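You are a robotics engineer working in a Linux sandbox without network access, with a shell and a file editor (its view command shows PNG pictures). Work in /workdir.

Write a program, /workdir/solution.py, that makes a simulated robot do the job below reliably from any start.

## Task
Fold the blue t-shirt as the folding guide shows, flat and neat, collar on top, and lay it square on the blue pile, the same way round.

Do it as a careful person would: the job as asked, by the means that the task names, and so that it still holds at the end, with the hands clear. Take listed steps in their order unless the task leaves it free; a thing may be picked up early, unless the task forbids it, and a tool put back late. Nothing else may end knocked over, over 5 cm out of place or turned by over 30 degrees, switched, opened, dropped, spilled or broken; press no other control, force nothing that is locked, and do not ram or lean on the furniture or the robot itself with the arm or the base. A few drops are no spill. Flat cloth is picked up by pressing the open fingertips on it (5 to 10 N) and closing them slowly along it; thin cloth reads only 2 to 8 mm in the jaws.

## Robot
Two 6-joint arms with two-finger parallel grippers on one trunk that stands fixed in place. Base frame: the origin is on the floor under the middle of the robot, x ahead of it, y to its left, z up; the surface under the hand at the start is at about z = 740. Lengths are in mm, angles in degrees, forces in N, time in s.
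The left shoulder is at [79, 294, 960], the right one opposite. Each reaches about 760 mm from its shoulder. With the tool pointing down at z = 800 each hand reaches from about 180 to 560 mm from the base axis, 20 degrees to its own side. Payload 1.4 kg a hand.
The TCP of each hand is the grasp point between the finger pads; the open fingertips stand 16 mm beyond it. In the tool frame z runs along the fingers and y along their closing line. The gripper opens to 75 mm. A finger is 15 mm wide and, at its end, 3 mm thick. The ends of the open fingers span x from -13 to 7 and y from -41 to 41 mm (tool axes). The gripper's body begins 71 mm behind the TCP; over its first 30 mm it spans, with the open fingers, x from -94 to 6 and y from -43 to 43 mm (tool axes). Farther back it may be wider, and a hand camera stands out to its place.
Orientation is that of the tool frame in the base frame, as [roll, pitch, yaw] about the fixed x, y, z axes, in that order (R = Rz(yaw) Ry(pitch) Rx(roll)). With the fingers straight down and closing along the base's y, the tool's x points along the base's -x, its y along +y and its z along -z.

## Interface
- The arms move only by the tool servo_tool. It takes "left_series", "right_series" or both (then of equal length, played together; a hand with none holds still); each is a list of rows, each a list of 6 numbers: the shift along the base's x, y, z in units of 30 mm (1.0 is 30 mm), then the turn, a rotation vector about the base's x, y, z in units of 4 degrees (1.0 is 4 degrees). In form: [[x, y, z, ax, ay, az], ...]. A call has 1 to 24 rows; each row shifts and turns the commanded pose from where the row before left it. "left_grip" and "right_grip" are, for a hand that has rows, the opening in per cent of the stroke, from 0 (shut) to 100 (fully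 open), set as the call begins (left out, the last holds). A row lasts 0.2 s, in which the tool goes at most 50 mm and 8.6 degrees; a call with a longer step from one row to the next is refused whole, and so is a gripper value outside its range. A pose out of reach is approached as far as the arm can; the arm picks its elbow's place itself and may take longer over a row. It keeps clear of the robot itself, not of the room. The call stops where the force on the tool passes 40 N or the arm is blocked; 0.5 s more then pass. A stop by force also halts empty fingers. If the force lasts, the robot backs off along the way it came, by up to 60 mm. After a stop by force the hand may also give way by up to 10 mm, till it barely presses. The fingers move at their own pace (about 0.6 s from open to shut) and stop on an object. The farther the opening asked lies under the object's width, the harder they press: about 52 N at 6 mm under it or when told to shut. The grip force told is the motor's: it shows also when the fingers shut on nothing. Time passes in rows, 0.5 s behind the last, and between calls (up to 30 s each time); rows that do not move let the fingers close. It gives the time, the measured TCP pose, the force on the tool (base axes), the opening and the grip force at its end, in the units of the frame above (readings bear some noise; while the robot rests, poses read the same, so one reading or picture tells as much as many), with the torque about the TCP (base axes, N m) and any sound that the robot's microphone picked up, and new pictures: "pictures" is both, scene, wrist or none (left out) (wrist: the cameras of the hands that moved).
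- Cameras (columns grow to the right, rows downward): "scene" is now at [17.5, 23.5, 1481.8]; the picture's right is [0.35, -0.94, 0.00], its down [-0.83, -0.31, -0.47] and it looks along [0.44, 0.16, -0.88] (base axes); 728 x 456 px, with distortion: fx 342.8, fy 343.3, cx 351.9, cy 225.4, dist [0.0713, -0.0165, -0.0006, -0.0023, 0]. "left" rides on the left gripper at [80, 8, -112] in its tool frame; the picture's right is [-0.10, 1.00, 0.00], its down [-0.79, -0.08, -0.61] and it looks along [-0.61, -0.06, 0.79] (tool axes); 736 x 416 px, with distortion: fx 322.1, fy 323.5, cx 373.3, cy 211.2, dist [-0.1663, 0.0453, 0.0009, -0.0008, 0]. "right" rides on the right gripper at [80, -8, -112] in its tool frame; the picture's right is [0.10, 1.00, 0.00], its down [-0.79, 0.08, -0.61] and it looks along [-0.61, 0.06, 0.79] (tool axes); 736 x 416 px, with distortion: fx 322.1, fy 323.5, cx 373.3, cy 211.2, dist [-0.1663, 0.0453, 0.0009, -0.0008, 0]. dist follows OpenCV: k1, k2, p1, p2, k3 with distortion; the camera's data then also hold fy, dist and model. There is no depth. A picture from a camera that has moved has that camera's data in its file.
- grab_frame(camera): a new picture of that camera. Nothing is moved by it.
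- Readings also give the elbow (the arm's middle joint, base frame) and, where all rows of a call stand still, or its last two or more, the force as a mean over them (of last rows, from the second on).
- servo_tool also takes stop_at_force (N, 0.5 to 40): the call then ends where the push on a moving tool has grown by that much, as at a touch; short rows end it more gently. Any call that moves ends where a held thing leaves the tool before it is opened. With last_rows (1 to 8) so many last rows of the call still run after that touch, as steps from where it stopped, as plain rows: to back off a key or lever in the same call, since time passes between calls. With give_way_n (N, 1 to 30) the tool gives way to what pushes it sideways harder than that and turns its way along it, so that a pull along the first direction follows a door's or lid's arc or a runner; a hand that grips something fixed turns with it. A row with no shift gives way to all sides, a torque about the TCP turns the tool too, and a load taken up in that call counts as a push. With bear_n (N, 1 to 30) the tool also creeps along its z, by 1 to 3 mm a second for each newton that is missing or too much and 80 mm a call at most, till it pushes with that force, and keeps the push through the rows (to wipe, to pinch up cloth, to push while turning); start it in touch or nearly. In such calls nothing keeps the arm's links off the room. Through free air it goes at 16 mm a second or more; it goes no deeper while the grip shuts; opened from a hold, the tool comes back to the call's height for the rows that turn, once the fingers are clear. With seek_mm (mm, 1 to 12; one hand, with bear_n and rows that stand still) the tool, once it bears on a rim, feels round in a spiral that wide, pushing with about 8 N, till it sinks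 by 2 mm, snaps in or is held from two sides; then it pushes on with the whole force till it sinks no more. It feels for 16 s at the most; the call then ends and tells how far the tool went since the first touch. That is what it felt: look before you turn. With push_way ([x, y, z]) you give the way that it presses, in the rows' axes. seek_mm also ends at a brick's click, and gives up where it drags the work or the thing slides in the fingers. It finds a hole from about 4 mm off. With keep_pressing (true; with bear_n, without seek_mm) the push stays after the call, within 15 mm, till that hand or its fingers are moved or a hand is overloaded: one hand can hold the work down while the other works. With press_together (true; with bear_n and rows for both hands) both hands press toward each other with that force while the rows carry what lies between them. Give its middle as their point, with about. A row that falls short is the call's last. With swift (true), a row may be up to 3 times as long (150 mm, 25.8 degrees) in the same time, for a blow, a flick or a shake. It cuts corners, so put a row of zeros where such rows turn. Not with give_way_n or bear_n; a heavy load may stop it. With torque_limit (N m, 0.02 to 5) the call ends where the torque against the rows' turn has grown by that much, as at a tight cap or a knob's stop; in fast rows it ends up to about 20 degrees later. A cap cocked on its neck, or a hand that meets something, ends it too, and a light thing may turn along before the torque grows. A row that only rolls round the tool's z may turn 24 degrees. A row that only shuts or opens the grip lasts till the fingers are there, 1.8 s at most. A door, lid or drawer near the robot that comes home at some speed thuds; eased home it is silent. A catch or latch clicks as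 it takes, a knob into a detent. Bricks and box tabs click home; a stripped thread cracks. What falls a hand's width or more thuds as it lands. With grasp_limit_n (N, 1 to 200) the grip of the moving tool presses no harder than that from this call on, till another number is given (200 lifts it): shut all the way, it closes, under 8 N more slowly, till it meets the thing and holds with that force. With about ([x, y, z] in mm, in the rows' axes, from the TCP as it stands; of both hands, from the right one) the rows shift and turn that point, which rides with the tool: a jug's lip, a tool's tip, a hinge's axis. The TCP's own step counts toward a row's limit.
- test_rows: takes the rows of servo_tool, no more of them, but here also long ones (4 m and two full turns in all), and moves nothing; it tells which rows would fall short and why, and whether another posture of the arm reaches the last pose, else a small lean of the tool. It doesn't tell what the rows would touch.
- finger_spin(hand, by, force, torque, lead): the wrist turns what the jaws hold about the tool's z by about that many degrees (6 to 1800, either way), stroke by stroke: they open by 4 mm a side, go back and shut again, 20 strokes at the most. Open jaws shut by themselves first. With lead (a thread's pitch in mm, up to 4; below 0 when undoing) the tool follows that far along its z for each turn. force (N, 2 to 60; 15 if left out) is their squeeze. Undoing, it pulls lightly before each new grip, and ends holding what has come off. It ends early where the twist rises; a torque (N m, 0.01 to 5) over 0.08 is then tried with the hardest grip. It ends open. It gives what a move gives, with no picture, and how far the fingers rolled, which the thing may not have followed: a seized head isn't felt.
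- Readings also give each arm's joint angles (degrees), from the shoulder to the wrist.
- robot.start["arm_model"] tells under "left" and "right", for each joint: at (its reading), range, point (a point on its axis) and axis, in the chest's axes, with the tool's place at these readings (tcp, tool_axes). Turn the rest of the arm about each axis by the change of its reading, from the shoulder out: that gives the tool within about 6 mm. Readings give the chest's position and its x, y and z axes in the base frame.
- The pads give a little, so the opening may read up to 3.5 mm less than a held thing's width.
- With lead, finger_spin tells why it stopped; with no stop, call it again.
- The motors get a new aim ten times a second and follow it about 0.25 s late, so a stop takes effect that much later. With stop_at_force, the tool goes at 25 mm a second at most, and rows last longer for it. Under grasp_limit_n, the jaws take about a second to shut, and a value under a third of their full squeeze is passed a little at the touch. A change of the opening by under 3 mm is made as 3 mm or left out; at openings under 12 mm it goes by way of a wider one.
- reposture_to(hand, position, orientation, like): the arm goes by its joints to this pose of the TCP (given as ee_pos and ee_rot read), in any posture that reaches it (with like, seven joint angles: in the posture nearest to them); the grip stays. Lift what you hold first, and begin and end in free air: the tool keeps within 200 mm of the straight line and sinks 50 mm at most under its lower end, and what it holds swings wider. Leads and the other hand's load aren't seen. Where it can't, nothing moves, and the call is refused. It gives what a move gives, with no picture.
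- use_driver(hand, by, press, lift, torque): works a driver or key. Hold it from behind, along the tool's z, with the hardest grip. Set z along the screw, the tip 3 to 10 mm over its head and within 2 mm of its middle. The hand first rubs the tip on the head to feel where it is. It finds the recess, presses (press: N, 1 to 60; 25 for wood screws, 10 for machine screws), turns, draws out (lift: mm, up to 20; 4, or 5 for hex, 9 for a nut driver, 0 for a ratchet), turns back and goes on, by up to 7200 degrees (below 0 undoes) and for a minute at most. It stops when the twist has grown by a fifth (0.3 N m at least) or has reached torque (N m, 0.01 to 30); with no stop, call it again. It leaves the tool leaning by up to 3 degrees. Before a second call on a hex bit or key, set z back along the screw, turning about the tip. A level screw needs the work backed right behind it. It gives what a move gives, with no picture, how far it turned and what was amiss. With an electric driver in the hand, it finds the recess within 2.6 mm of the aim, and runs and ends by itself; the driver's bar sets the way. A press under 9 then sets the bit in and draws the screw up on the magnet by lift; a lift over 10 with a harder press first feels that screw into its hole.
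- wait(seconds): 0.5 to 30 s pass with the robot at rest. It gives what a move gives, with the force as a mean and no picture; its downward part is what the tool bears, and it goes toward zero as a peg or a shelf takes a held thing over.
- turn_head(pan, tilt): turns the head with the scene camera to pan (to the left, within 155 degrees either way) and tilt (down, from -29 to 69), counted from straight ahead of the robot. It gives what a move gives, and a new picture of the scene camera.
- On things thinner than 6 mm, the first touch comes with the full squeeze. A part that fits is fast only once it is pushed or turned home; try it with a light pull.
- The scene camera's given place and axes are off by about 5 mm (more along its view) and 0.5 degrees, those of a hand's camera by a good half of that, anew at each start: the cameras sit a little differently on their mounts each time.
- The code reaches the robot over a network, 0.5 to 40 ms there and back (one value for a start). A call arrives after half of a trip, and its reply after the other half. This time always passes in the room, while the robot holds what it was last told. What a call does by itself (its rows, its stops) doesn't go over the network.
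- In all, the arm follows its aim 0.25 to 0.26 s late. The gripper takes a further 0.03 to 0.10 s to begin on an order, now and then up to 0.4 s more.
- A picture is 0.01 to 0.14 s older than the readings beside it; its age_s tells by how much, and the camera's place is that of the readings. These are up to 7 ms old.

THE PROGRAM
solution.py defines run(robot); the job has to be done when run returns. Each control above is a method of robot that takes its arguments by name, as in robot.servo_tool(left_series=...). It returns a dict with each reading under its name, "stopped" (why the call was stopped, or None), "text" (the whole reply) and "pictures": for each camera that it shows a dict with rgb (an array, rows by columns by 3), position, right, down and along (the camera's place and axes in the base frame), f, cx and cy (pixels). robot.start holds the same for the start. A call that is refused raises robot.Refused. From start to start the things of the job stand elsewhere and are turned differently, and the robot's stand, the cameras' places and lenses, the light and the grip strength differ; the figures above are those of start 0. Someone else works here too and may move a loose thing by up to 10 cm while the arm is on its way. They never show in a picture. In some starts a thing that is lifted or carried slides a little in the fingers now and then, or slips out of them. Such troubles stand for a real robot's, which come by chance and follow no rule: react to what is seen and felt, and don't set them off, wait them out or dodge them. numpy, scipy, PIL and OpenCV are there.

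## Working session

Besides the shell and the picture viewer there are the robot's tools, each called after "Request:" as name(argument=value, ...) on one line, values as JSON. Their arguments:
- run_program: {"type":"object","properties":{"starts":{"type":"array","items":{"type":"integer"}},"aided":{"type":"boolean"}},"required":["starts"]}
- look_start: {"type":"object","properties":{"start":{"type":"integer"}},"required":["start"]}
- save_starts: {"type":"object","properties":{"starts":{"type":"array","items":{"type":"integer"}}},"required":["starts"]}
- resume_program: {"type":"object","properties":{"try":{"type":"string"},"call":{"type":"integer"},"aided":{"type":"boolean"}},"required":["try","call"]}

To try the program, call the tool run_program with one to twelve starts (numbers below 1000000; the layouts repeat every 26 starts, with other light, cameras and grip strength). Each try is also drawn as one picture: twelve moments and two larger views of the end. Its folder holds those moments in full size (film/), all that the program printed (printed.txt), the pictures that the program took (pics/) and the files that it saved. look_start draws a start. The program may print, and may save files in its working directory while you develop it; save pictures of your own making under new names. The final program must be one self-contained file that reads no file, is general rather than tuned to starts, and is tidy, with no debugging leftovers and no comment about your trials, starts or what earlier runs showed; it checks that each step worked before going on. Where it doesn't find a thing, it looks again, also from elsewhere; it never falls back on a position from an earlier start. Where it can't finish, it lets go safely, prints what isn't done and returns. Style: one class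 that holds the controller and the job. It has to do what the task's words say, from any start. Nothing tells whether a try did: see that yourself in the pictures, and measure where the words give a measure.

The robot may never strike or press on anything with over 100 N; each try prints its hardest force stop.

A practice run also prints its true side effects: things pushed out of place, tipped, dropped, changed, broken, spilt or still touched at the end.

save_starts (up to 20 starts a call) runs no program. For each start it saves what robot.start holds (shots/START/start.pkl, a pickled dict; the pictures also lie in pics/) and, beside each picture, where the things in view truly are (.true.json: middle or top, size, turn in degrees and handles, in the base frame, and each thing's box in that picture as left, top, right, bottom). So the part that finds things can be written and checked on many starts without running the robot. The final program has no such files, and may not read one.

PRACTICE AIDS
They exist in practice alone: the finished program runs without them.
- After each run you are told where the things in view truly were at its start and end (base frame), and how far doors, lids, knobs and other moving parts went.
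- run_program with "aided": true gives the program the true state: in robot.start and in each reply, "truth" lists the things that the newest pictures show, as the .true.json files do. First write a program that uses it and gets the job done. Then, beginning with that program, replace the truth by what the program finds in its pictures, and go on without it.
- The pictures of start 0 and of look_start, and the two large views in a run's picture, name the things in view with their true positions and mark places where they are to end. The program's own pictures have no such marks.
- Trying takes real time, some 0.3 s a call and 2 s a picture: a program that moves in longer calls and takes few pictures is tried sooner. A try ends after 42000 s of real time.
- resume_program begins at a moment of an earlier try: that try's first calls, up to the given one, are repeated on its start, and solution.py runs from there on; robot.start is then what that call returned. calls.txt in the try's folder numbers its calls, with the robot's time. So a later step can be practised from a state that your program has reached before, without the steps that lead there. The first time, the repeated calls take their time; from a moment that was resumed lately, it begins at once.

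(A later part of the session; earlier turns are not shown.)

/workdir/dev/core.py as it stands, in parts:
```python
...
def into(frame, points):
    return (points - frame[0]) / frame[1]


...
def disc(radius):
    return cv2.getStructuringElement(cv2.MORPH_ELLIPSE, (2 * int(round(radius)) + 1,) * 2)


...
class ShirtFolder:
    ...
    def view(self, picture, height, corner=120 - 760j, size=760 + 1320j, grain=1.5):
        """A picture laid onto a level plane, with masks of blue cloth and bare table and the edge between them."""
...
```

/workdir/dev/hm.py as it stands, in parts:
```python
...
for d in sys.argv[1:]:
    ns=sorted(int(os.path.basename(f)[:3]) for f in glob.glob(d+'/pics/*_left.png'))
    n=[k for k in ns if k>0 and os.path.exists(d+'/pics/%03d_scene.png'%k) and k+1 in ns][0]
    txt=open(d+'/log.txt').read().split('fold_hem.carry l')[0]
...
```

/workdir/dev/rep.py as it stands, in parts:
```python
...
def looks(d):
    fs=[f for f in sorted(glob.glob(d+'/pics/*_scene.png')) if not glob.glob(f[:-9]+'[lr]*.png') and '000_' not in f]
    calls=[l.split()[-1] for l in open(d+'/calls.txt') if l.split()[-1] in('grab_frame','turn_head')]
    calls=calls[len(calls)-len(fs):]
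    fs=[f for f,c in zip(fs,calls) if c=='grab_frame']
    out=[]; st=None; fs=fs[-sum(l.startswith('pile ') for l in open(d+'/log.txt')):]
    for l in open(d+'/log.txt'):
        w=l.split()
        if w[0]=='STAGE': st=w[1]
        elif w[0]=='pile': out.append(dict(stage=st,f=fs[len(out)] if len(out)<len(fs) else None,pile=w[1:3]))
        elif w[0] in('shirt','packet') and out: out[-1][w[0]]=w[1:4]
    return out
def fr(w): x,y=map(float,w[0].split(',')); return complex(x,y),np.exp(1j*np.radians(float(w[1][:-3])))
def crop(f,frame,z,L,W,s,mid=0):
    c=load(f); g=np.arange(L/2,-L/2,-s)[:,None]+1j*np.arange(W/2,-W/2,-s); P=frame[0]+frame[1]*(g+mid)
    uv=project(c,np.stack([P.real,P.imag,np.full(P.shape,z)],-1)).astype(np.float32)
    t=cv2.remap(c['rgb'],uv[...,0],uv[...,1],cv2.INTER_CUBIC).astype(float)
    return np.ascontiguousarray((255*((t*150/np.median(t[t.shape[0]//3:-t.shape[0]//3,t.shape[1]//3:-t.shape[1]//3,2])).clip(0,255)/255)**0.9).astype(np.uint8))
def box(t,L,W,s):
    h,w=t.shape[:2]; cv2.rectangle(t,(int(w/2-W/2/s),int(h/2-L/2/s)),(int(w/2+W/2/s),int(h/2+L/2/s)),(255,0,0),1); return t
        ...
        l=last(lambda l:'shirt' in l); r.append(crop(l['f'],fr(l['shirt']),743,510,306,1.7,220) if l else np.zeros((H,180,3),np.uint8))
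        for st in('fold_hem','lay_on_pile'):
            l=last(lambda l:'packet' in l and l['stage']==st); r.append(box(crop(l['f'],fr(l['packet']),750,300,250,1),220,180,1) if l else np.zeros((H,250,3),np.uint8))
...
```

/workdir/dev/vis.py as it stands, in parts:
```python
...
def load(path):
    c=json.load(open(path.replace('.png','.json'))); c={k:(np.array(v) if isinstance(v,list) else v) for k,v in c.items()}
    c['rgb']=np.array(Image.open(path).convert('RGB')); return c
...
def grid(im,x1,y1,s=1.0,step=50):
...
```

View /tmp/a.png

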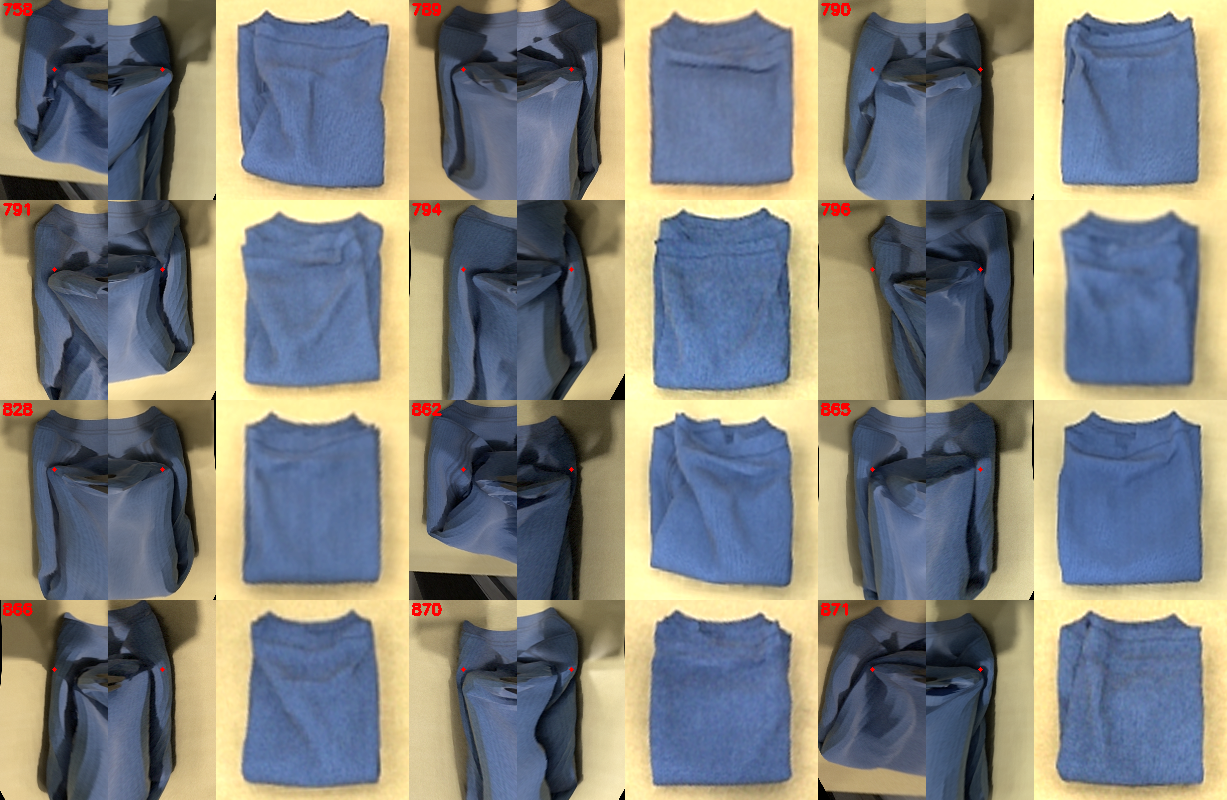

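```bash
cd /workdir/dev && cat > hm2.py <<'E'
import sys,glob,re,os
from rep import *
from core import ShirtFolder as S, into, unit, disc
s=S.__new__(S)
T=[]
for d in sys.argv[1:]:
    ns=sorted(int(os.path.basename(f)[:3]) for f in glob.glob(d+'/pics/*_left.png'))
    n=[k for k in ns if k>0 and os.path.exists(d+'/pics/%03d_scene.png'%k) and k+1 in ns][0]
    txt=open(d+'/log.txt').read()
    l,r=[complex(*np.array(re.findall(r'fold_hem.carry %s t \S+ \[(.*?)\]'%h,txt)[0].split(),float)[:2]) for h in 'lr']
    L=[x for x in looks(d) if x['stage']=='fold_hem']; pk=fr(L[-1]['packet']); f0=L[-2]['f']; f1=d+'/pics/%03d_scene.png'%n
    x=into(pk,(l+r)/2); out=[]
    for f,h in((f0,3),(f1,25),(L[-1]['f'],5)):
        v=s.view(load(f),h); c=into(pk,v.grid[cv2.morphologyEx(v.cloth,cv2.MORPH_OPEN,disc(2))>0]); c=c[(abs(c.imag)<150)&(abs(c.real-x.real+15)<25)]
        out.append(np.percentile(c.imag,[99.5,0.5]))
    out=np.array(out); o=(out[1]-out[0])*[1,-1]
    print(d[-3:],'hands %d %d'%(x.real,x.imag),out.round().tolist(),'over',o.round(),'final',((out[2]-out[0])*[1,-1]).round(),'shift',round((o[1]-o[0])/2))
    t=np.ascontiguousarray(np.hstack([box(crop(f,pk,740+h,280,260,1.7),220,180,1.7) for f,h in((f0,3),(f1,25),(L[-1]['f'],5))])); cv2.putText(t,d[-3:],(2,14),0,0.5,(255,0,0),2); T.append(t)
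T+=[T[0]*0]*(-len(T)%3)
Image.fromarray(np.vstack([np.hstack(T[i:i+3]) for i in range(0,len(T),3)])).save('/tmp/a.png')
E
python3 hm2.py ../runs/075_*
```

```text
758 hands 51 10 [[98.0, -79.0], [92.0, -94.0], [97.0, -92.0]] over [-7. 15.] final [-2. 13.] shift 11
789 hands 48 0 [[89.0, -92.0], [91.0, -87.0], [92.0, -92.0]] over [ 2. -5.] final [3. 0.] shift -3
790 hands 47 2 [[86.0, -73.0], [81.0, -82.0], [86.0, -87.0]] over [-5.  8.] final [-0. 14.] shift 7
791 hands 45 -1 [[85.0, -87.0], [86.0, -87.0], [88.0, -87.0]] over [ 1. -0.] final [ 3. -0.] shift -1
794 hands 50 -3 [[85.0, -85.0], [81.0, -85.0], [88.0, -85.0]] over [-4. -0.] final [ 3. -0.] shift 2
796 hands 49 0 [[83.0, -88.0], [79.0, -86.0], [83.0, -87.0]] over [-4. -2.] final [ 0. -1.] shift 1
828 hands 45 -1 [[87.0, -87.0], [87.0, -82.0], [87.0, -87.0]] over [-1. -4.] final [-0.  1.] shift -2
862 hands 50 6 [[93.0, -82.0], [89.0, -87.0], [93.0, -89.0]] over [-5.  4.] final [-0.  7.] shift 4
865 hands 47 -5 [[85.0, -83.0], [84.0, -90.0], [93.0, -91.0]] over [-2.  7.] final [7. 8.] shift 4
866 hands 46 0 [[82.0, -83.0], [81.0, -83.0], [81.0, -84.0]] over [-1.  1.] final [-1.  1.] shift 1
870 hands 46 -3 [[81.0, -84.0], [89.0, -82.0], [91.0, -88.0]] over [ 8. -2.] final [10.  4.] shift -5
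871 hands 49 1 [[75.0, -91.0], [91.0, -88.0], [94.0, -92.0]] over [16. -3.] final [19.  1.] shift -10
```

View /tmp/a.png

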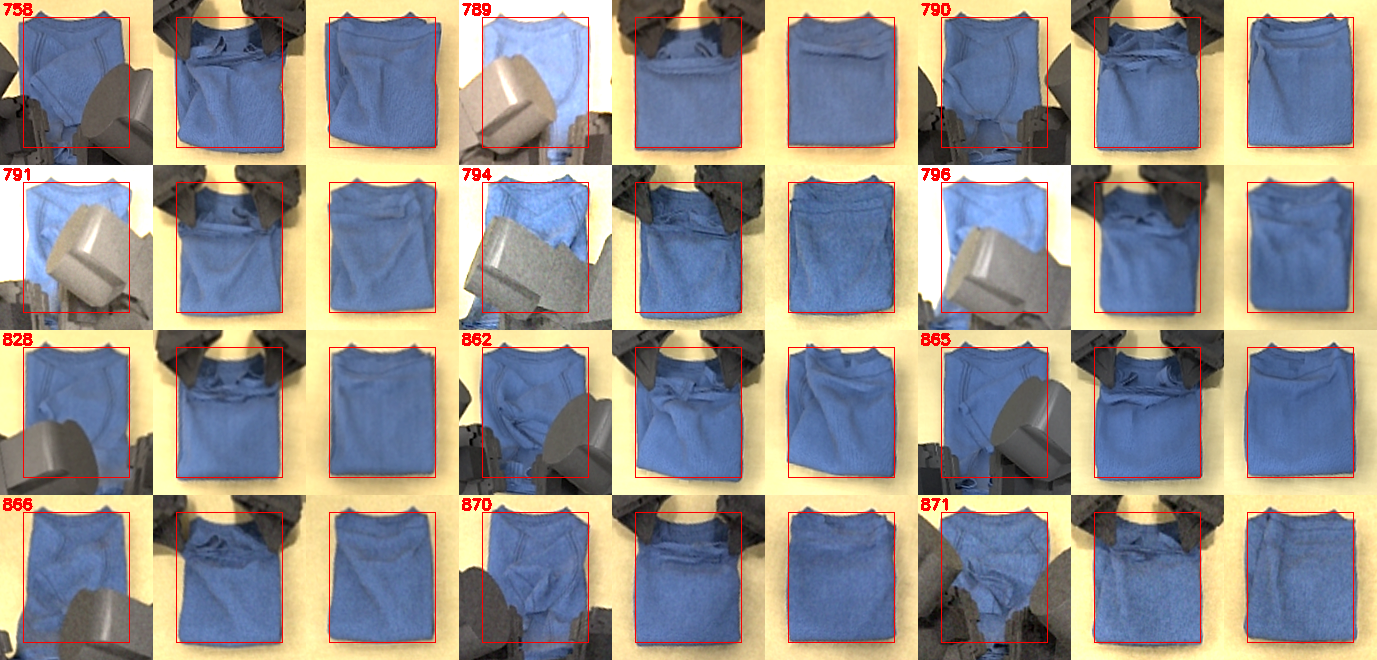

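```bash
cd /workdir/dev && cat > sl.py <<'E'
"""sl.py dirs: slabs' displacement at the end, number of pushes"""
import sys,ast,numpy as np,os
R=[]
for d in sys.argv[1:]:
    if not os.path.exists(d+'/log.txt'): continue
    T=open(d+'/log.txt').read()
    P=[p for p in (ast.literal_eval(l.split(' PILE ')[1]) for l in T.split('\n') if ' PILE ' in l) if len(p)==3]
    if len(P)<5 or 'STAGE draw_near' not in T or 'STAGE lay_on_pile' not in T: continue
    a,b=T.split('STAGE lay_on_pile')
    if not [1 for l in b.split('\n')[-6:] if ' PILE ' in l and len(ast.literal_eval(l.split(' PILE ')[1]))==3]: continue
    D=[complex(*y[0])-complex(*x[0]) for x,y in zip(P[0],P[-1])]; A=[y[1]-x[1] for x,y in zip(P[0],P[-1])]
    R.append((max(map(abs,D)),d[-12:],int(d.split('start')[-1])%26,P[0][0],a.count('FELT'),b.count('FELT'),' '.join('%3d,%3d'%(z.real,z.imag) for z in D),A))
R.sort(reverse=True)
for r in R[:14]: print('%d'%r[0],*r[1:])
print(len(R),np.percentile([r[0] for r in R],[25,50,75,90]))
E
python3 sl.py ../runs/06[6-9]_* ../runs/07*; grep -n "^plan\|^pile\|FELT\|STAGE" ../runs/075_start871/log.txt | tail -32 | cut -c1-100
```

```text
34 074_start828 22 ([466.0, -432.0], -125.0) 3 3 -29, 19 -26, 20 -28, 16 [-7.0, -6.0, -1.0]
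29 071_start793 13 ([482.0, -486.0], -83.0) 4 1  13, 15  12, 20  13, 27 [3.0, 2.0, 13.0]
26 072_start799 19 ([329.0, -523.0], -119.0) 1 1  19, -7  21, -8  26, -3 [5.0, 4.0, 17.0]
24 071_start802 22 ([465.0, -432.0], -125.0) 3 3   9, 19   8, 23   2, 23 [-10.0, -9.0, -2.0]
24 072_start830 24 ([338.0, -425.0], -98.0) 1 1 -16, -7 -18,-11 -19,-15 [-10.0, -10.0, -7.0]
22 072_start834 2 ([481.0, -470.0], -91.0) 4 2   3, 20   4, 22  10, 16 [-2.0, -2.0, 1.0]
21 075_start871 13 ([482.0, -486.0], -83.0) 3 1  -6,-19  -7,-18  -6, 21 [-5.0, -5.0, 10.0]
18 075_start828 22 ([466.0, -432.0], -125.0) 1 1  -3, 17  -2, 18  -4, 15 [-8.0, -7.0, -2.0]
17 072_start832 0 ([414.0, -334.0], -110.0) 1 1   3,-13   4,-12   4,-17 [-1.0, -1.0, 3.0]
17 070_start788 8 ([400.0, -483.0], -119.0) 1 1 -16,  1 -15,  3 -17, -1 [-4.0, -4.0, -1.0]
17 069_start778 24 ([338.0, -425.0], -98.0) 0 0 -13,  7 -14,  3 -17,  0 [-11.0, -11.0, -7.0]
16 072_start819 13 ([482.0, -486.0], -83.0) 5 1  -1, -8  -2, -7  14, -9 [-6.0, -6.0, -2.0]
15 072_start838 6 ([490.0, -494.0], -93.0) 1 1  -3, -4  -3, -7  -2, 15 [-5.0, -4.0, 4.0]
14 071_start805 25 ([317.0, -274.0], -85.0) 1 1   5, 12   5, 14   6,  9 [1.0, 1.0, 2.0]
63 [ 7.03553391  9.48683298 13.65891053 21.09441779]
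96:STAGE fold_hem call 68 real 863
132:pile 478,-494 7deg True
146:pile 478,-495 7deg True
148:STAGE turn_round call 94 real 1539
158:pile 478,-494 7deg True
171:pile 478,-494 7deg True
173:STAGE shift_pile call 115 real 2176
174:plan 393,-204 7deg goal 400,-200 0deg
181:FELT [0.  0.  3.3] True
184:pile 437,-211 -11deg True
185:plan 440,-196 -10deg goal 400,-200 0deg
186:plan 398,-397 -1deg goal 400,-400 0deg
193:FELT [0.  0.  3.3] True
196:pile 392,-401 -5deg True
197:plan 399,-203 -5deg goal 400,-200 0deg
204:FELT [0.  0.  4.7] True
207:pile 408,-211 -8deg True
208:STAGE lay_on_pile call 140 real 2285
210:pile 409,-211 -7deg True
245:pile 409,-211 -7deg MISS [  9. -14. -10.]
249:pile 409,-211 -7deg MISS [ 10. -14.  -8.]
253:pile 409,-211 -7deg MISS [ -1. -14.  -2.]
257:pile 409,-211 -7deg MISS [ -4. -13.  -1.]
261:pile 409,-211 -7deg MISS [ -6. -12.   0.]
265:pile 409,-211 -7deg MISS [ -6. -12.   1.]
269:pile 409,-211 -7deg MISS [ -8. -12.   2.]
278:pile 409,-211 -7deg MISS [-10. -11.   3.]
280:pile 405,-229 -10deg True
281:STAGE shift_pile call 174 real 3092
282:plan 474,-495 7deg goal 478,-494 7deg
289:FELT [0. 0. 5.] True
292:pile 471,-518 1deg True
```

```bash
cd /workdir/dev && cat > sh.py <<'E'
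import sys,ast,numpy as np
for d in sys.argv[1:]:
    o=[];last=None;plan=''
    for l in open(d+'/log.txt'):
        if l.startswith('STAGE lay_on'): o.append('LAY')
        if ' PILE ' in l:
            P=ast.literal_eval(l.split(' PILE ')[1])
            if len(P)==3 and (last is None or abs(complex(*P[0][0])-last)>5):
                last=complex(*P[0][0]); z=complex(*P[2][0])-last; m=complex(*P[1][0])-last
                o.append('%d,%d %d [m %d,%d b %d,%d %d]'%(last.real,last.imag,P[0][1]+90,m.real,m.imag,z.real,z.imag,P[2][1]-P[0][1]))
    print(d[-12:],' > '.join(o))
E
python3 sh.py ../runs/075_* ../runs/071_start793 ../runs/072_start819 ../runs/072_start838 ../runs/072_start834 ../runs/074_start828
```

```text
075_start758 449,-331 25 [m 6,-9 b 9,0 -2] > 458,-331 23 [m -9,0 b -3,-9 3] > 449,-331 25 [m 6,-9 b 9,0 -2] > LAY > 395,-194 5 [m 6,-2 b 12,-2 -1] > 450,-326 25 [m 5,-7 b 7,-1 2]
075_start789 330,-359 -9 [m 2,-9 b 8,-6 -1] > 338,-365 -10 [m -8,6 b -6,-3 2] > 330,-359 -9 [m 2,-9 b 8,-6 -1] > LAY > 331,-184 -5 [m 5,-6 b 12,-3 1] > 326,-186 -3 [m 6,-4 b 12,-1 1] > 319,-357 -6 [m 5,-6 b 12,-4 1]
075_start790 292,-367 -1 [m 4,-7 b 9,-3 -1] > LAY > 318,-194 -9 [m 2,-13 b 6,-14 0] > 293,-363 -5 [m 3,-10 b 7,-10 1]
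075_start791 410,-320 6 [m 6,-1 b 11,4 -1] > 421,-316 5 [m -11,-4 b -5,-5 2] > 410,-320 6 [m 6,-1 b 11,4 -1] > LAY > 388,-182 0 [m 6,-5 b 12,-1 2] > 407,-326 3 [m 7,-2 b 12,2 2]
075_start794 417,-363 14 [m 7,0 b 11,7 -2] > LAY > 374,-192 -3 [m 3,-11 b 9,-7 2] > 411,-369 10 [m 7,1 b 11,4 2]
075_start796 330,-466 9 [m 6,-1 b 11,5 -2] > LAY > 300,-182 -4 [m 3,-8 b 12,-5 4] > 315,-369 7 [m 4,5 b 11,9 4] > 330,-479 1 [m 5,2 b 11,6 4]
075_start828 466,-432 -35 [m -4,-4 b 4,-3 -2] > LAY > 487,-171 12 [m 6,-2 b 14,-4 -4] > 463,-415 -43 [m -3,-3 b 3,-5 4]
075_start862 449,-331 25 [m 6,-9 b 9,0 -2] > 458,-331 23 [m -9,0 b -3,-9 3] > 449,-331 25 [m 6,-9 b 9,0 -2] > LAY > 397,-192 5 [m 6,-1 b 11,-2 -1] > 446,-327 25 [m 6,-7 b 10,-4 0]
075_start865 377,-356 -14 [m 1,-10 b 7,-3 -1] > LAY > 368,-187 6 [m 7,-3 b 11,-2 0] > 374,-362 -13 [m 2,-10 b 6,-9 1]
075_start866 400,-483 -29 [m -2,-4 b 5,0 -1] > LAY > 407,-175 1 [m 7,-1 b 13,1 2] > 389,-486 -38 [m -2,-3 b 4,-5 2]
075_start870 418,-345 -3 [m 3,-9 b 9,-5 -2] > LAY > 394,-193 8 [m 6,0 b 12,4 2] > 421,-353 -2 [m 4,-6 b 11,-4 2]
075_start871 482,-486 7 [m 7,-1 b 12,5 -2] > 397,-393 -7 [m 4,-8 b 24,-1 5] > LAY > 413,-204 -7 [m 3,-7 b 21,-10 1] > 476,-505 2 [m 6,0 b 12,45 13]
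071_start793 482,-486 7 [m 7,-1 b 12,5 -2] > 404,-403 -3 [m 4,-4 b 26,13 5] > LAY > 414,-202 -4 [m 3,-4 b 18,-7 1] > 495,-471 10 [m 6,4 b 12,17 8]
072_start819 482,-486 7 [m 7,-1 b 12,5 -2] > 404,-396 -7 [m 2,-8 b 27,-4 2] > LAY > 416,-201 3 [m 6,1 b 27,1 -1] > 481,-494 1 [m 6,0 b 27,4 2]
072_start838 490,-494 -3 [m 3,-9 b 9,-5 -1] > LAY > 439,-186 -4 [m 3,-8 b 7,-8 0] > 487,-498 -8 [m 3,-12 b 10,14 8]
072_start834 481,-470 -1 [m 3,-8 b 9,-4 -2] > 406,-393 -1 [m 5,-5 b 18,-7 0] > LAY > 405,-193 3 [m 7,-2 b 20,-4 -1] > 484,-442 2 [m 7,-2 b 19,-3 0] > 484,-450 -3 [m 4,-6 b 16,-8 1]
074_start828 466,-432 -35 [m -4,-4 b 4,-3 -2] > 437,-401 -20 [m 1,-9 b 11,-9 4] > LAY > 429,-195 8 [m 7,3 b 14,5 3] > 428,-428 -35 [m 0,-1 b 7,-4 3] > 452,-393 -36 [m -1,-1 b 6,-4 3] > 437,-413 -42 [m -1,-3 b 5,-6 4]
```

View /workdir/runs/075_start871/film.png

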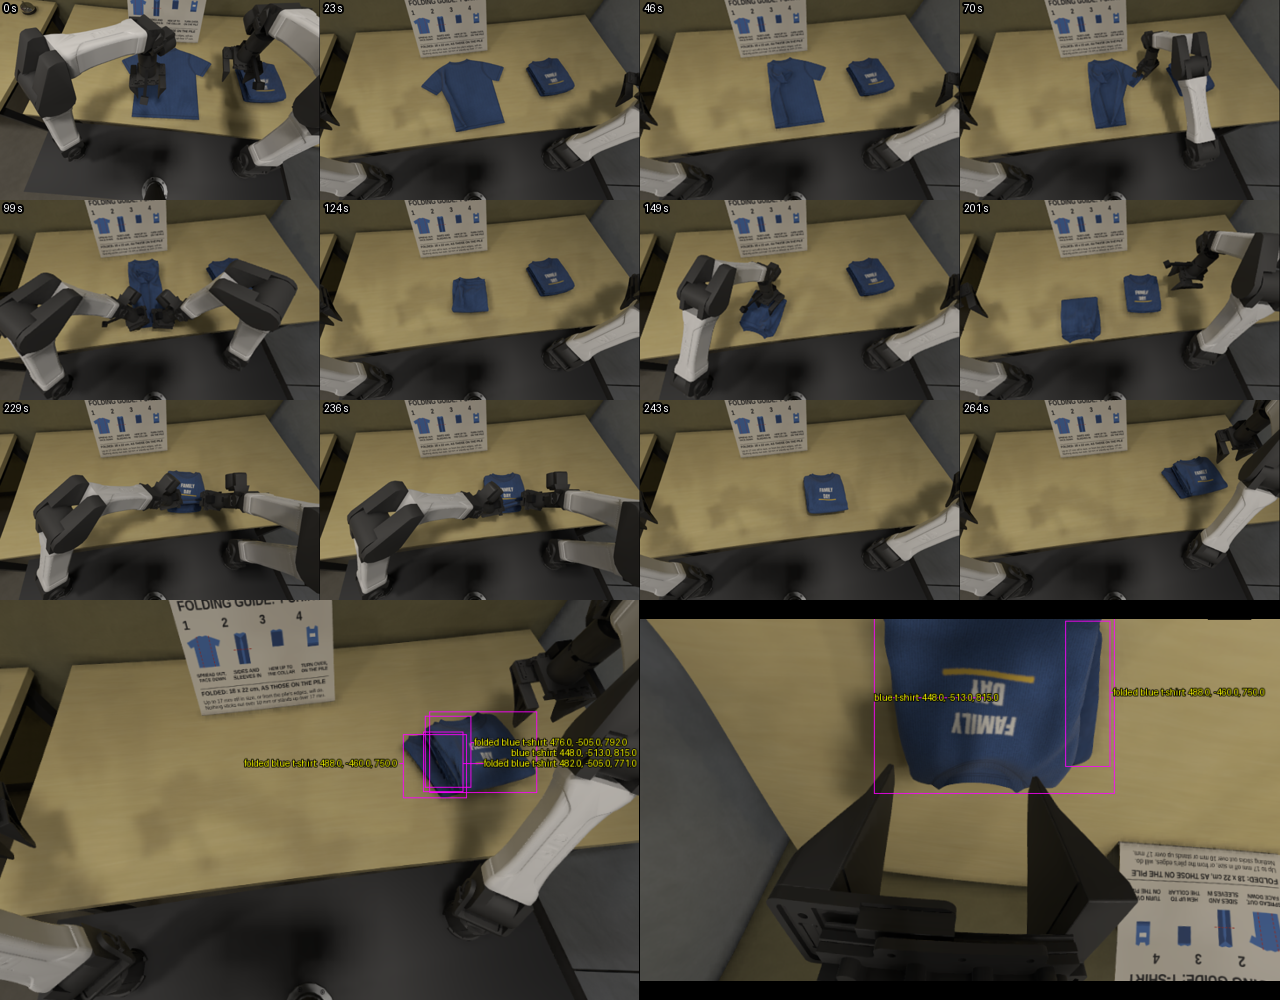

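```bash
cd /workdir/dev && sed -n 281,292p ../runs/075_start871/log.txt | cut -c1-200; sed -n 174,181p ../runs/075_start871/log.txt | cut -c1-200
```

```text
STAGE shift_pile call 174 real 3092
plan 474,-495 7deg goal 478,-494 7deg
175 push r t 246.7 [423.3 -76.1 879.9] off [ 10.7 -10.2   2.1] F [-3.8, -3.2, 0.1] cop - w 75.0  
176 push r t 248.4 [421.7 -76.8 767.4] off [ 10.9 -11.8   3.7] F [-1.6, -0.8, 0.7] cop - w 75.0  
177 touch r t 249.2 [421.2 -76.2 765. ] off [ 10.4 -11.2   4.3] F [-1.3, -1.4, 0.0] cop - w 75.0  
178 touch r t 249.9 [421.3 -75.8 761.2] off [ 10.5 -10.8   3.5] F [-1.3, -1.4, 0.4] cop - w 75.0  
179 touch r t 250.6 [421.3 -75.3 760.6] off [ 10.5 -10.3   5.9] F [-1.0, 0.5, 5.6] cop 31 w 75.0  
181 push r t 257.7 [ 452.9 -390.8  886.1] off [ 10.4 -11.    0.4] F [-0.4, 0.6, -1.2] cop - w 75.0  
FELT [0. 0. 5.] True
182 park r t 261.6 [ 212.1 -610.8  951.2] off [ 12.1 -10.8   1.2] F [1.9, -2.7, 0.6] cop - w 75.0  
183 look {'centre': [448.0, -513.0, 815.0], 'corners': [[346.0, -435.0, 808.0], [366.0, -620.0, 814.0], [565.0, -603.0, 806.0], [548.0, -414.0, 814.0]], 'top_z': 841.0, 'own_corners': [[535.0, -459.0,
pile 471,-518 1deg True
plan 393,-204 7deg goal 400,-200 0deg
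116 push r t 158.2 [ 514.8 -627.9  890.6] off [-3.9  1.5  0.5] F [-5.1, 4.2, -1.5] cop - w 75.0  
117 push r t 160.1 [ 514.6 -631.6  776.3] off [-0.1  0.1  1.6] F [2.4, -0.9, -0.4] cop - w 75.0  
118 touch r t 160.8 [ 514.1 -630.5  772.6] off [-0.6  1.2  0.9] F [-3.9, 3.4, 1.1] cop - w 75.0  
119 touch r t 161.5 [ 514.4 -630.9  771.1] off [-0.3  0.8  2.4] F [-0.6, 0.1, 0.0] cop - w 75.0  
120 touch r t 162.3 [ 514.4 -630.9  770. ] off [-0.3  0.8  4.3] F [2.9, -3.0, 7.2] cop -72 w 74.8  
122 push r t 169.4 [ 416.1 -319.1  884.2] off [-0.5  2.9 -1.5] F [-0.9, -0.2, -1.1] cop - w 75.0  
FELT [0.  0.  3.3] True
```

```bash
cd /workdir/dev && sed -n 236,279p ../runs/075_start871/log.txt | grep -v look | cut -c1-190; grep -h "park r" ../runs/07[1245]_*/log.txt | python3 -c "
import sys,re,numpy as np
X=np.array([re.findall(r'\[(.*?)\]',l)[1].split() for l in sys.stdin],float); print(len(X),np.percentile(X,[0,1,5,25,50,75,95,99,100],axis=0).round(1).T)"
```

```text
153 take_end l t 218.4 [409.1 209.5 787.4] off [ 0.7 -0.  -0.5] F [1.1, -1.5, -0.7] cop - w 4.2  
153 take_end r t 218.4 [406.2  46.4 782.1] off [-2.2  3.7 -5.7] F [2.0, 2.1, -1.7] cop - w 6.1  
154 lay_on_pile.carry l t 221.2 [ 378.7  214.2 1069.8] off [ 2.8 -1.9 -1.4] F [-0.4, -0.9, -2.9] cop - w 4.1  
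154 lay_on_pile.carry r t 221.2 [ 374.5   39.9 1066.7] off [-3.   4.1 -4.5] F [-3.6, -2.1, -4.0] cop - w 6.1  
155 carry_taut.carry l t 224.6 [ 555.  -133.2 1069.3] off [-2.5 -4.3  4.9] F [-5.3, 1.8, -2.1] cop - w 3.7  
155 carry_taut.carry r t 224.6 [ 533.9 -302.8 1067.6] off [-3.3  8.4 -3. ] F [-3.8, 4.0, -3.9] cop - w 6.1  
156 carry_taut.carry l t 228.0 [ 354.4 -123.5  845.3] off [  4.8 -11.9   8.6] F [0.4, -2.5, 2.2] cop - w 3.7  
156 carry_taut.carry r t 228.0 [ 326.5 -279.9  833.9] off [-0.3  8.6 -2.8] F [3.1, 2.8, -1.2] cop - w 6.1  
pile 409,-211 -7deg MISS [  9. -14. -10.]
158 lay_on_pile l t 229.4 [ 337.3 -129.   845.8] off [  9.  -13.8   9.1] F [2.8, -5.3, 2.0] cop - w 3.7  
158 lay_on_pile r t 229.4 [ 321.2 -286.8  834. ] off [-0.4  7.4 -2.7] F [2.2, 3.7, -0.9] cop - w 6.1  
pile 409,-211 -7deg MISS [ 10. -14.  -8.]
160 lay_on_pile l t 230.8 [ 317.6 -131.2  846.4] off [  9.2 -14.3   9.7] F [2.0, -5.5, 0.6] cop - w 3.7  
160 lay_on_pile r t 230.8 [ 314.1 -289.6  834. ] off [-2.1  8.1 -2.7] F [2.8, 3.1, -0.2] cop - w 6.1  
pile 409,-211 -7deg MISS [ -1. -14.  -2.]
162 lay_on_pile l t 232.0 [ 312.8 -131.4  846.7] off [  8.1 -15.   10. ] F [1.1, -5.6, 0.7] cop - w 3.7  
162 lay_on_pile r t 232.0 [ 314.9 -289.6  832.7] off [-4.3  8.5 -4. ] F [-2.1, 5.3, 0.3] cop - w 6.1  
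pile 409,-211 -7deg MISS [ -4. -13.  -1.]
164 lay_on_pile l t 233.2 [ 309.4 -131.   846.6] off [  7.7 -15.    9.9] F [1.3, -5.4, 0.8] cop - w 3.7  
164 lay_on_pile r t 233.2 [ 316.4 -290.   832.4] off [-5.7  8.5 -4.3] F [-2.3, 5.0, 0.3] cop - w 6.1  
pile 409,-211 -7deg MISS [ -6. -12.   0.]
166 lay_on_pile l t 234.3 [ 306.  -130.1  846.4] off [  7.3 -14.5   9.7] F [2.5, -6.5, 0.6] cop - w 3.7  
166 lay_on_pile r t 234.3 [ 317.4 -289.6  831.4] off [-7.7  9.3 -5.3] F [-1.5, 4.2, 0.0] cop - w 6.1  
pile 409,-211 -7deg MISS [ -6. -12.   1.]
168 lay_on_pile l t 235.6 [ 302.8 -130.7  846.1] off [  7.  -15.5   9.4] F [3.1, -5.7, -0.1] cop - w 3.7  
168 lay_on_pile r t 235.6 [ 320.7 -289.7  831.9] off [-7.4  9.6 -4.8] F [-2.4, 5.1, -0.1] cop - w 6.1  
pile 409,-211 -7deg MISS [ -8. -12.   2.]
170 lay_on_pile.stay l t 237.4 [ 297.9 -116.4  837. ] off [ 2.1 -1.2  0.3] F [-0.1, -0.7, -0.5] cop - w 31.8  
170 lay_on_pile.stay r t 237.4 [ 317.6 -287.7  831.4] off [-10.5  11.6  -5.3] F [-1.8, 0.9, 0.1] cop - w 32.1  
   ! right hand out of reach, approached as far as the arm can: row 1 (row 1: the arm can't take that pose from this posture; short by 0.0 mm and 3.0 degrees)
171 lay_on_pile l t 238.2 [ 288.7 -113.6  849.8] off [ 0.7  1.5 -1.2] F [1.0, -2.9, -0.4] cop - w 31.8  
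171 lay_on_pile r t 238.2 [ 317.  -296.7  845.8] off [  9.3 -10.3   0.4] F [1.7, -1.4, -1.0] cop - w 32.1  
172 park l t 242.4 [263.1 475.3 949.2] off [ 3.1  5.3 -0.8] F [-2.7, -1.6, -1.5] cop - w 31.8  
172 park r t 242.4 [ 208.1 -611.7  951.9] off [  8.1 -11.7   1.9] F [-1.6, 3.1, -0.4] cop - w 32.1  
pile 409,-211 -7deg MISS [-10. -11.   3.]
404 [[-4.600e+00 -3.700e+00 -2.700e+00 -9.000e-01  1.000e-01  1.200e+00
   3.000e+00  4.500e+00  2.180e+01]
 [-1.170e+01 -5.200e+00 -3.400e+00 -1.200e+00 -2.000e-01  9.000e-01
   2.700e+00  4.400e+00  6.873e+02]
 [-1.217e+02 -8.500e+00 -6.500e+00 -4.100e+00 -2.000e+00 -2.000e-01
   1.700e+00  2.600e+00  3.400e+00]]
```

```bash
cd /workdir/dev && python3 rl.py -a ../runs/075_* | cut -c1-140
```

```text
758 x395  [ 26 -21 -5]   |  -77, -96  111,-131  137,  52  -51,  79  122, -50 |   43,384 (-3,  0)  -18,227 ( 0,  4)
758 x395  [ 12 -21 -12]  |  -99, -98   94,-125  109,  62  -75,  83  109, -42 |  -99, 67 ( 7,-14)  -87,-84 ( 0,  6)
758 x395  [ 2 -18 -3]    | -100,-103   95,-117   92,  75  -99,  74  103, -31 | -118, 62 ( 8,-13)  -88,-89 (-2,  7)
758 x395  [ 0 -18 -2]    | -100,-101   95,-114   91,  77 -101,  75  101, -27 | -121, 63 ( 8,-14)  -87,-86 (-4,  7)
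758 x395  [ -1 -17 -1]   |  -98,-101   96,-112   88,  79 -103,  75  101, -24 | -123, 63 ( 9,-14)  -85,-86 (-5,  7)
758 x395  [ -2 -14  1]   |  -97,-100   96,-108   85,  82 -106,  75   99, -21 | -126, 63 ( 9,-14)  -83,-86 (-7,  7)
758 x395  [-3 -5 2]      |  -93,-101   99,-105   83,  86 -107,  75   99, -18 | -129, 63 ( 9,-14)  -80,-85 (-7,  8)
758 x395  [-3 -5 2]      | -100,-101   99,-105   83,  86 -121,  75   98, -18 |
789 x331  [4 5 0]        |  -71, -88  111, -91  115,  97  -72, 102  119,  -4 |    8,392 ( 0, -1)   15,234 ( 2,  4)
789 x331  [ 5 4 -1]      |  -76, -88  106, -92  115,  96  -74, 102  118,  -5 |  -77, 83 ( 2, -7)  -80,-78 ( 4,  5)
789 x331  [ 5 4 -3]      |  -82, -87  100, -92  105, 102  -79, 102  114,  -6 |  -82, 82 ( 3, -7)  -87,-77 ( 6,  5)
789 x331  [ 0 3 -4]      |  -88, -89   94, -95  102, 101  -82, 100  109,  -8 |  -91, 78 ( 2, -7)  -94,-82 ( 6,  5)
789 x331  [-3 1 -3]      |  -90, -89   93, -96  100, 100  -82,  99  107,  -9 |  -93, 75 ( 2, -5)  -96,-87 ( 6,  5)
789 x331  [-3 2 -3]      | -109, -74   94, -95  101, 101  -93, 102  108,  -8 |
790 x318  [ 6 -5 -9]     |  -78, -91  100,-100   93,  89  -74,  92  112, -21 |  -17,398 ( 0, -2)   19,245 (-2,  4)
790 x318  [ 5 -1 -6]     |  -80, -98   98, -99   79,  96  -84,  85  108, -20 |  -77, 65 ( 3, -8)  -72,-85 ( 0,  3)
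790 x318  [-1 -1 -5]     |  -83,-103   95, -99   70,  97  -93,  81  102, -19 |  -87, 60 ( 3, -8)  -75,-89 ( 1,  3)
790 x318  [-2 -1 -5]     |  -82,-103   96, -98   69,  98  -94,  81  102, -18 |  -90, 60 ( 4, -9)  -75,-89 ( 0,  3)
790 x318  [-4 0 -4]      |  -84,-102   96, -97   67,  99  -97,  80  100, -16 |  -93, 59 ( 4,-10)  -76,-89 (-1,  4)
790 x318  [-4 0 -3]      |  -82,-103   96, -96   65, 100  -98,  80   99, -15 |  -94, 59 ( 5,-10)  -75,-89 (-2,  3)
790 x318  [-3 0 -2]      | -106, -97   96, -95   64, 100 -106,  74   99, -15 |
791 x388  [4 6 2]        |  -75, -79  115, -86  113, 102  -72, 101  121,  13 |    8,372 ( 0, -2)  -24,223 ( 0,  4)
791 x388  [4 3 2]        |  -82, -80  107, -91  113,  98  -74, 101  120,   8 |  -89, 68 ( 5, -6)  -94,-83 ( 0,  5)
791 x388  [5 1 0]        |  -89, -80  101, -94  110,  96  -78, 100  116,   5 |  -94, 68 ( 6, -6) -101,-84 ( 1,  4)
791 x388  [ 2 -1 -2]     |  -95, -80   94, -95  104,  95  -84, 100  110,   4 | -101, 67 ( 6, -6) -109,-85 ( 1,  4)
791 x388  [-1 0 -2]      |  -97, -80   92, -95  101,  95  -87, 100  107,   5 | -104, 68 ( 5, -6) -111,-85 ( 2,  4)
791 x388  [-0 0 -3]      | -109, -76   91, -95  102,  96 -101,  92  108,   5 |
794 x374  [14 14 12]     |  -70, -93  127, -59   92, 103  -94,  82  121,  18 |    8,384 ( 0, -4)  -18,226 ( 0,  4)
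794 x374  [5 9 4]        |  -92, -86  106, -67   91,  99 -103,  89  107,  11 |  -91, 87 ( 1, -8) -106,-81 ( 3,  1)
794 x374  [-1 6 1]       | -101, -86   97, -72   91,  95 -103,  90  100,   5 |  -91, 88 ( 2, -8) -115,-79 ( 3,  1)
794 x374  [-2 5 1]       | -103, -86   95, -75   91,  93 -103,  91   99,   2 |  -91, 89 ( 0, -7) -118,-80 ( 3,  1)
794 x374  [-4 4 0]       | -106, -85   92, -77   91,  91 -102,  91   98,   0 |  -89, 89 ( 0, -7) -120,-79 ( 3,  1)
794 x374  [-3 5 -1]      | -126, -72   94, -77   92,  91 -120,  88   99,   1 |
796 x300  [4 6 7]        |  -81, -87   95, -95   84, 103  -94,  71  105,  14 |   60,394 ( 0, -2)   37,254 (-1,  2)
796 x300  [-2 6 6]       |  -89, -84   89, -96   83, 103  -96,  77  101,  13 |  -60, 83 ( 2, -3)  -69,-79 ( 1,  2)
796 x300  [-4 4 4]       |  -94, -80   84, -98   82, 101  -96,  81   97,  10 |  -59, 87 ( 1, -4)  -75,-74 ( 2,  2)
796 x300  [-5 4 3]       |  -97, -79   81, -99   83, 100  -95,  82   96,   8 |  -57, 89 ( 1, -4)  -78,-71 ( 3,  3)
796 x300  [-6 3 3]       | -114, -71   80,-101   83,  98 -124,  61   96,   7 |
828 x487  [19 10 0]      |  -76, -87  118, -72  102, 107  -82,  93  119,  17 |   -5,385 (-2, -1)  -84,246 ( 0,  4)
828 x487  [-6 7 1]       | -103, -88   92, -79   85, 100 -101,  93   97,  10 |  -84, 78 ( 3, -4)  -91,-87 ( 0,  2)
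828 x487  [-7 6 0]       | -106, -87   90, -81   85,  99 -100,  93   95,   8 |  -82, 78 ( 2, -4)  -94,-88 ( 0,  2)
828 x487  [-8 5 0]       | -108, -88   88, -83   86,  97 -100,  91   94,   6 |  -80, 77 ( 2, -4)  -95,-88 ( 1,  2)
828 x487  [-9 3 -1]      | -110, -87   86, -85   85,  95  -97,  92   92,   3 |  -78, 77 ( 2, -4)  -98,-87 ( 0,  2)
828 x487  [-9 4 -1]      | -124, -78   86, -84   86,  97 -115,  86   94,   5 |
862 x397  [ 7 -10 -2]    |  -72, -94  113, -98  114,  79  -60, 103  116, -10 |   37,384 ( 1,  0)  -21,242 ( 2,  2)
862 x397  [ 7 -10 -4]    |  -76, -94  109, -96  111,  80  -67, 103  114,  -9 |  -77, 60 ( 3,-11)  -69,-78 ( 0,  6)
862 x397  [ 5 -8 -2]     |  -79, -94  107, -92  103,  84  -75, 101  111,  -4 |  -88, 58 ( 5,-11)  -73,-78 ( 0,  7)
862 x397  [ 1 -6 0]      |  -82, -95  103, -89   96,  87  -83, 101  105,   0 |  -98, 57 ( 5,-13)  -76,-78 ( 0,  7)
862 x397  [-0 -4 1]      |  -82, -94  103, -86   92,  90  -87, 102  103,   1 | -102, 57 ( 4,-12)  -76,-78 ( 0,  7)
862 x397  [ 0 -3 3]      |  -94, -82  102, -85   92,  91  -98,  97  103,   2 |
865 x368  [ 5 -0 1]      |  -75, -89  117, -88  120,  91  -72,  90  120,   1 |   66,380 ( 0, -4)   22,223 (-1,  0)
865 x368  [7 1 2]        |  -80, -90  113, -87  113,  93  -80,  89  118,   2 |  -78, 67 ( 3, -8)  -77,-91 (-1,  1)
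865 x368  [7 1 1]        |  -88, -90  106, -88  106,  93  -87,  89  113,   2 |  -86, 68 ( 2, -8)  -86,-91 (-2,  1)
865 x368  [ 2 1 -1]      |  -96, -91   99, -89  101,  92  -92,  89  107,   0 |  -91, 67 ( 4, -8)  -93,-92 (-1,  1)
865 x368  [-1 1 -1]      |  -99, -91   96, -89   98,  92  -95,  88  103,   1 |  -95, 66 ( 3, -9)  -96,-92 (-1,  1)
865 x368  [-1 1 -1]      | -111, -83   96, -89   99,  92 -106,  84  103,   1 |
866 x407  [2 2 7]        |  -84, -93  106, -71   94,  89  -92,  76  102,   8 |   -4,393 ( 0, -3)  -24,238 (-1,  4)
866 x407  [-2 2 6]       |  -91, -87   99, -73   92,  87  -95,  82   97,   6 |  -67, 80 ( 0, -6)  -79,-73 ( 0,  1)
866 x407  [-5 3 5]       |  -97, -82   93, -75   93,  86  -95,  88   94,   5 |  -66, 86 ( 0, -5)  -85,-68 ( 0,  1)
866 x407  [-7 1 1]       |  -99, -81   91, -77   93,  84  -93,  89   94,   3 |  -63, 87 ( 0, -5)  -87,-67 ( 0,  2)
866 x407  [-4 1 2]       | -110, -77   92, -77   94,  83 -113,  84   95,   2 |
870 x394  [-5 2 9]       |  -82,-101  109, -58   71,  98 -100,  71   95,  11 |   50,388 (-1, -4)   19,228 (-2, -1)
870 x394  [-6 3 8]       |  -86, -92  100, -66   72,  97  -99,  80   94,  11 |  -69, 82 ( 0, -8)  -78,-80 (-4,  0)
870 x394  [-6 3 7]       |  -90, -90  104, -61   74,  96  -96,  84   94,   9 |  -66, 85 ( 0, -7)  -82,-77 (-4,  0)
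870 x394  [-7 2 6]       |  -92, -90   97, -70   74,  95  -94,  84   94,   7 |  -64, 86 (-1, -6)  -84,-77 (-3,  0)
870 x394  [-9 -8 5]      |  -95, -89   93, -72   74,  94  -97,  79   92,   6 |  -61, 87 (-1, -6)  -86,-77 (-2,  0)
870 x394  [-9 -8 5]      |  -94, -89  100, -65   74,  94  -97,  79   92,   6 |  -61, 87 (-1, -6)  -86,-77 (-2,  0)
870 x394  [-9 -8 5]      |  -94, -89  100, -65   74,  94  -97,  79   92,   6 |  -61, 87 (-1, -6)  -86,-77 (-2,  0)
870 x394  [-7 -8 6]      | -110, -87  101, -64   74,  94 -112,  77   92,   7 |
871 x413  [ 9 -14 -10]   |  -88,-105  103,-113  123,  61  -70,  93  117, -37 |  -85,410 ( 2, -1)  -67,237 (-3,  4)
871 x413  [ 10 -14 -8]   |  -92,-113  101,-110  110,  65  -86,  86  111, -33 |  -84, 65 ( 9,-13)  -81,-93 ( 0,  7)
871 x413  [ -1 -14 -2]   | -100,-117   94,-106   92,  73 -104,  82   98, -26 | -103, 60 ( 9,-14)  -87,-97 (-2,  8)
871 x413  [ -4 -13 -1]   |  -99,-116   93,-104   88,  77 -109,  82   96, -22 | -108, 59 ( 8,-15)  -86,-96 (-4,  8)
871 x413  [ -6 -12  0]   |  -98,-117   93,-101   83,  80 -112,  81   95, -19 | -111, 59 ( 7,-15)  -85,-97 (-5,  8)
871 x413  [ -6 -12  1]   |  -97,-116   92, -98   80,  84 -115,  82   92, -15 | -115, 60 ( 7,-14)  -84,-96 (-7,  9)
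871 x413  [ -8 -12  2]   |  -94,-116   86,-102   76,  87 -118,  82   91, -12 | -118, 59 ( 7,-15)  -81,-96 (-7,  9)
871 x413  [-10 -11  3]   | -114,-110   85,-100   75,  87 -128,  72   90, -11 |
-110, -84   93, -89   87,  93 -112,  83   99,  -1  sd     8,  12    6,  11   11,   5   10,  11    5,   8
```

```bash
cd /workdir/dev && cat sw.py; python3 sw.py ../runs/07[45]_* | cut -c1-200
```

```text
import sys,ast,numpy as np
A=[]
for d in sys.argv[1:]:
    T=open(d+'/log.txt').read()
    if 'STAGE fold_hem' not in T: continue
    a,b=T.split('STAGE fold_hem'); l=[l for l in a.split('\n') if l.startswith('shirt')][-1]
    p=ast.literal_eval(l[l.index('(['):]); A.append(p); pk=[l.split()[-1] for l in b.split('\n') if l.startswith('packet')]
    print(d[-3:],' '.join(l.split()[1:3]).ljust(16),' '.join('%3d'%x for x in p[0]),'|',' '.join('%3d'%x for x in p[1]),pk[:1],pk[-1:])
A=np.array(A); print(A.mean(0).round()); print(A.std(0).round())
758 280,50 4deg       81  84  86  87  86  87  88  89  87 |  74  77  81  83  86  85  83  83  85 ['(209+177j)'] ['(221+177j)']
780 288,140 -6deg     90  93  95  96  93  90  83  88  90 |  78  82  85  87  88  90  93  92  96 ['(221+183j)'] ['(221+186j)']
781 295,50 15deg      78  81  83  85  85  86  87  89  87 |  72  78  83  86  86  87  87  87  87 ['(220+175j)'] ['(234+177j)']
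791 214,48 -2deg       0  78  83  84  87  88  88  86  88 |   0  94  95  93  92  89  87  86  84 ['(223+177j)'] ['(235+177j)']
794 216,148 0deg      66  68  70  73  74  71  77  83  87 |  75  80  83  86  88  88  89  86  92 ['(223+169j)'] ['(234+172j)']
805 222,14 5deg       72  79  85  88  90  91  91  91  88 |  82  84  87  89  90  91  91  89  89 ['(214+181j)'] ['(225+184j)']
828 266,-44 10deg     76  79  82  86  88  87  84  85  87 |  87  91  92  91  90  90  89  90  88 ['(208+175j)'] ['(214+173j)']
858 288,137 -5deg     74  77  84  86  90  91  91  91  96 |  85  86  86  85  84  83  82  81  83 ['(218+180j)'] ['(226+178j)']
859 286,67 15deg      74  80  84  85  86  85  85  85  81 |  80  84  86  88  89  89  84  89  97 ['(219+176j)'] ['(231+177j)']
861 233,127 11deg     87  90  91  92  90  88  88  87  85 |  82  84  89  90  91  90  88  83  86 ['(215+174j)'] ['(226+176j)']
862 282,55 3deg       68  73  79  85  85  85  84  83  79 |  81  84  88  90  91  92  91  89  89 ['(215+178j)'] ['(228+179j)']
866 224,58 -10deg     76  78  81  84  86  86  85  80  76 |  86  86  89  89  89  86  85  85  79 ['(216+174j)'] ['(226+174j)']
758 279,56 3deg       78  81  86  87  89  89  90  88  84 |  89  90  84  84  85  84  86  89  89 ['(215+188j)'] ['(225+184j)']
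789 270,-52 0deg      90  88  88  88  84  84  83  80  78 |  78  83  87  90  92  91  91  95  96 ['(213+184j)'] ['(223+185j)']
790 225,27 9deg       76  81  85  87  88  88  86  82  78 |  81  84  87  86  84  84  79  78  78 ['(214+175j)'] ['(220+175j)']
791 229,46 -2deg      77  81  84  86  88  88  87  85  88 |  86  88  88  86  86  84  84  85  89 ['(214+176j)'] ['(223+177j)']
794 214,144 2deg      73  76  79  84  87  87  85  85  79 |  81  83  86  88  88  87  87  85  91 ['(224+175j)'] ['(235+179j)']
796 234,67 -2deg      69  70  72  73  73  73  69  73  81 |  78  82  86  88  88  91  92  94  94 ['(214+170j)'] ['(225+167j)']
828 266,-42 10deg     72  76  81  83  85  86  84  83  80 |  85  86  88  91  92  89  86  90  92 ['(210+176j)'] ['(222+178j)']
862 280,48 3deg       76  81  85  87  88  88  90  90  89 |  75  79  81  84  87  88  82  84  87 ['(208+182j)'] ['(214+181j)']
865 223,63 3deg       77  84  86  88  88  89  87  88  85 |  82  85  86  87  88  86  82  87  89 ['(212+183j)'] ['(222+181j)']
866 227,64 -11deg     73  77  83  86  86  84  83  81  75 |  82  86  89  91  88  86  84  84  82 ['(216+169j)'] ['(225+169j)']
870 236,0 15deg       84  87  87  85  83  82  78  74  70 |  83  84  89  93  93  93  90  84  91 ['(215+180j)'] ['(225+179j)']
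871 256,-25 -0deg     75  80  86  90  90  90  92  94  91 |  77  79  82  83  86  86  84  90  92 ['(213+187j)'] ['(223+190j)']
[[73. 80. 84. 86. 86. 86. 85. 85. 84.]
 [77. 84. 87. 88. 88. 88. 86. 87. 89.]]
[[16.  6.  5.  5.  4.  5.  5.  5.  6.]
 [17.  4.  3.  3.  3.  3.  4.  4.  5.]]
```

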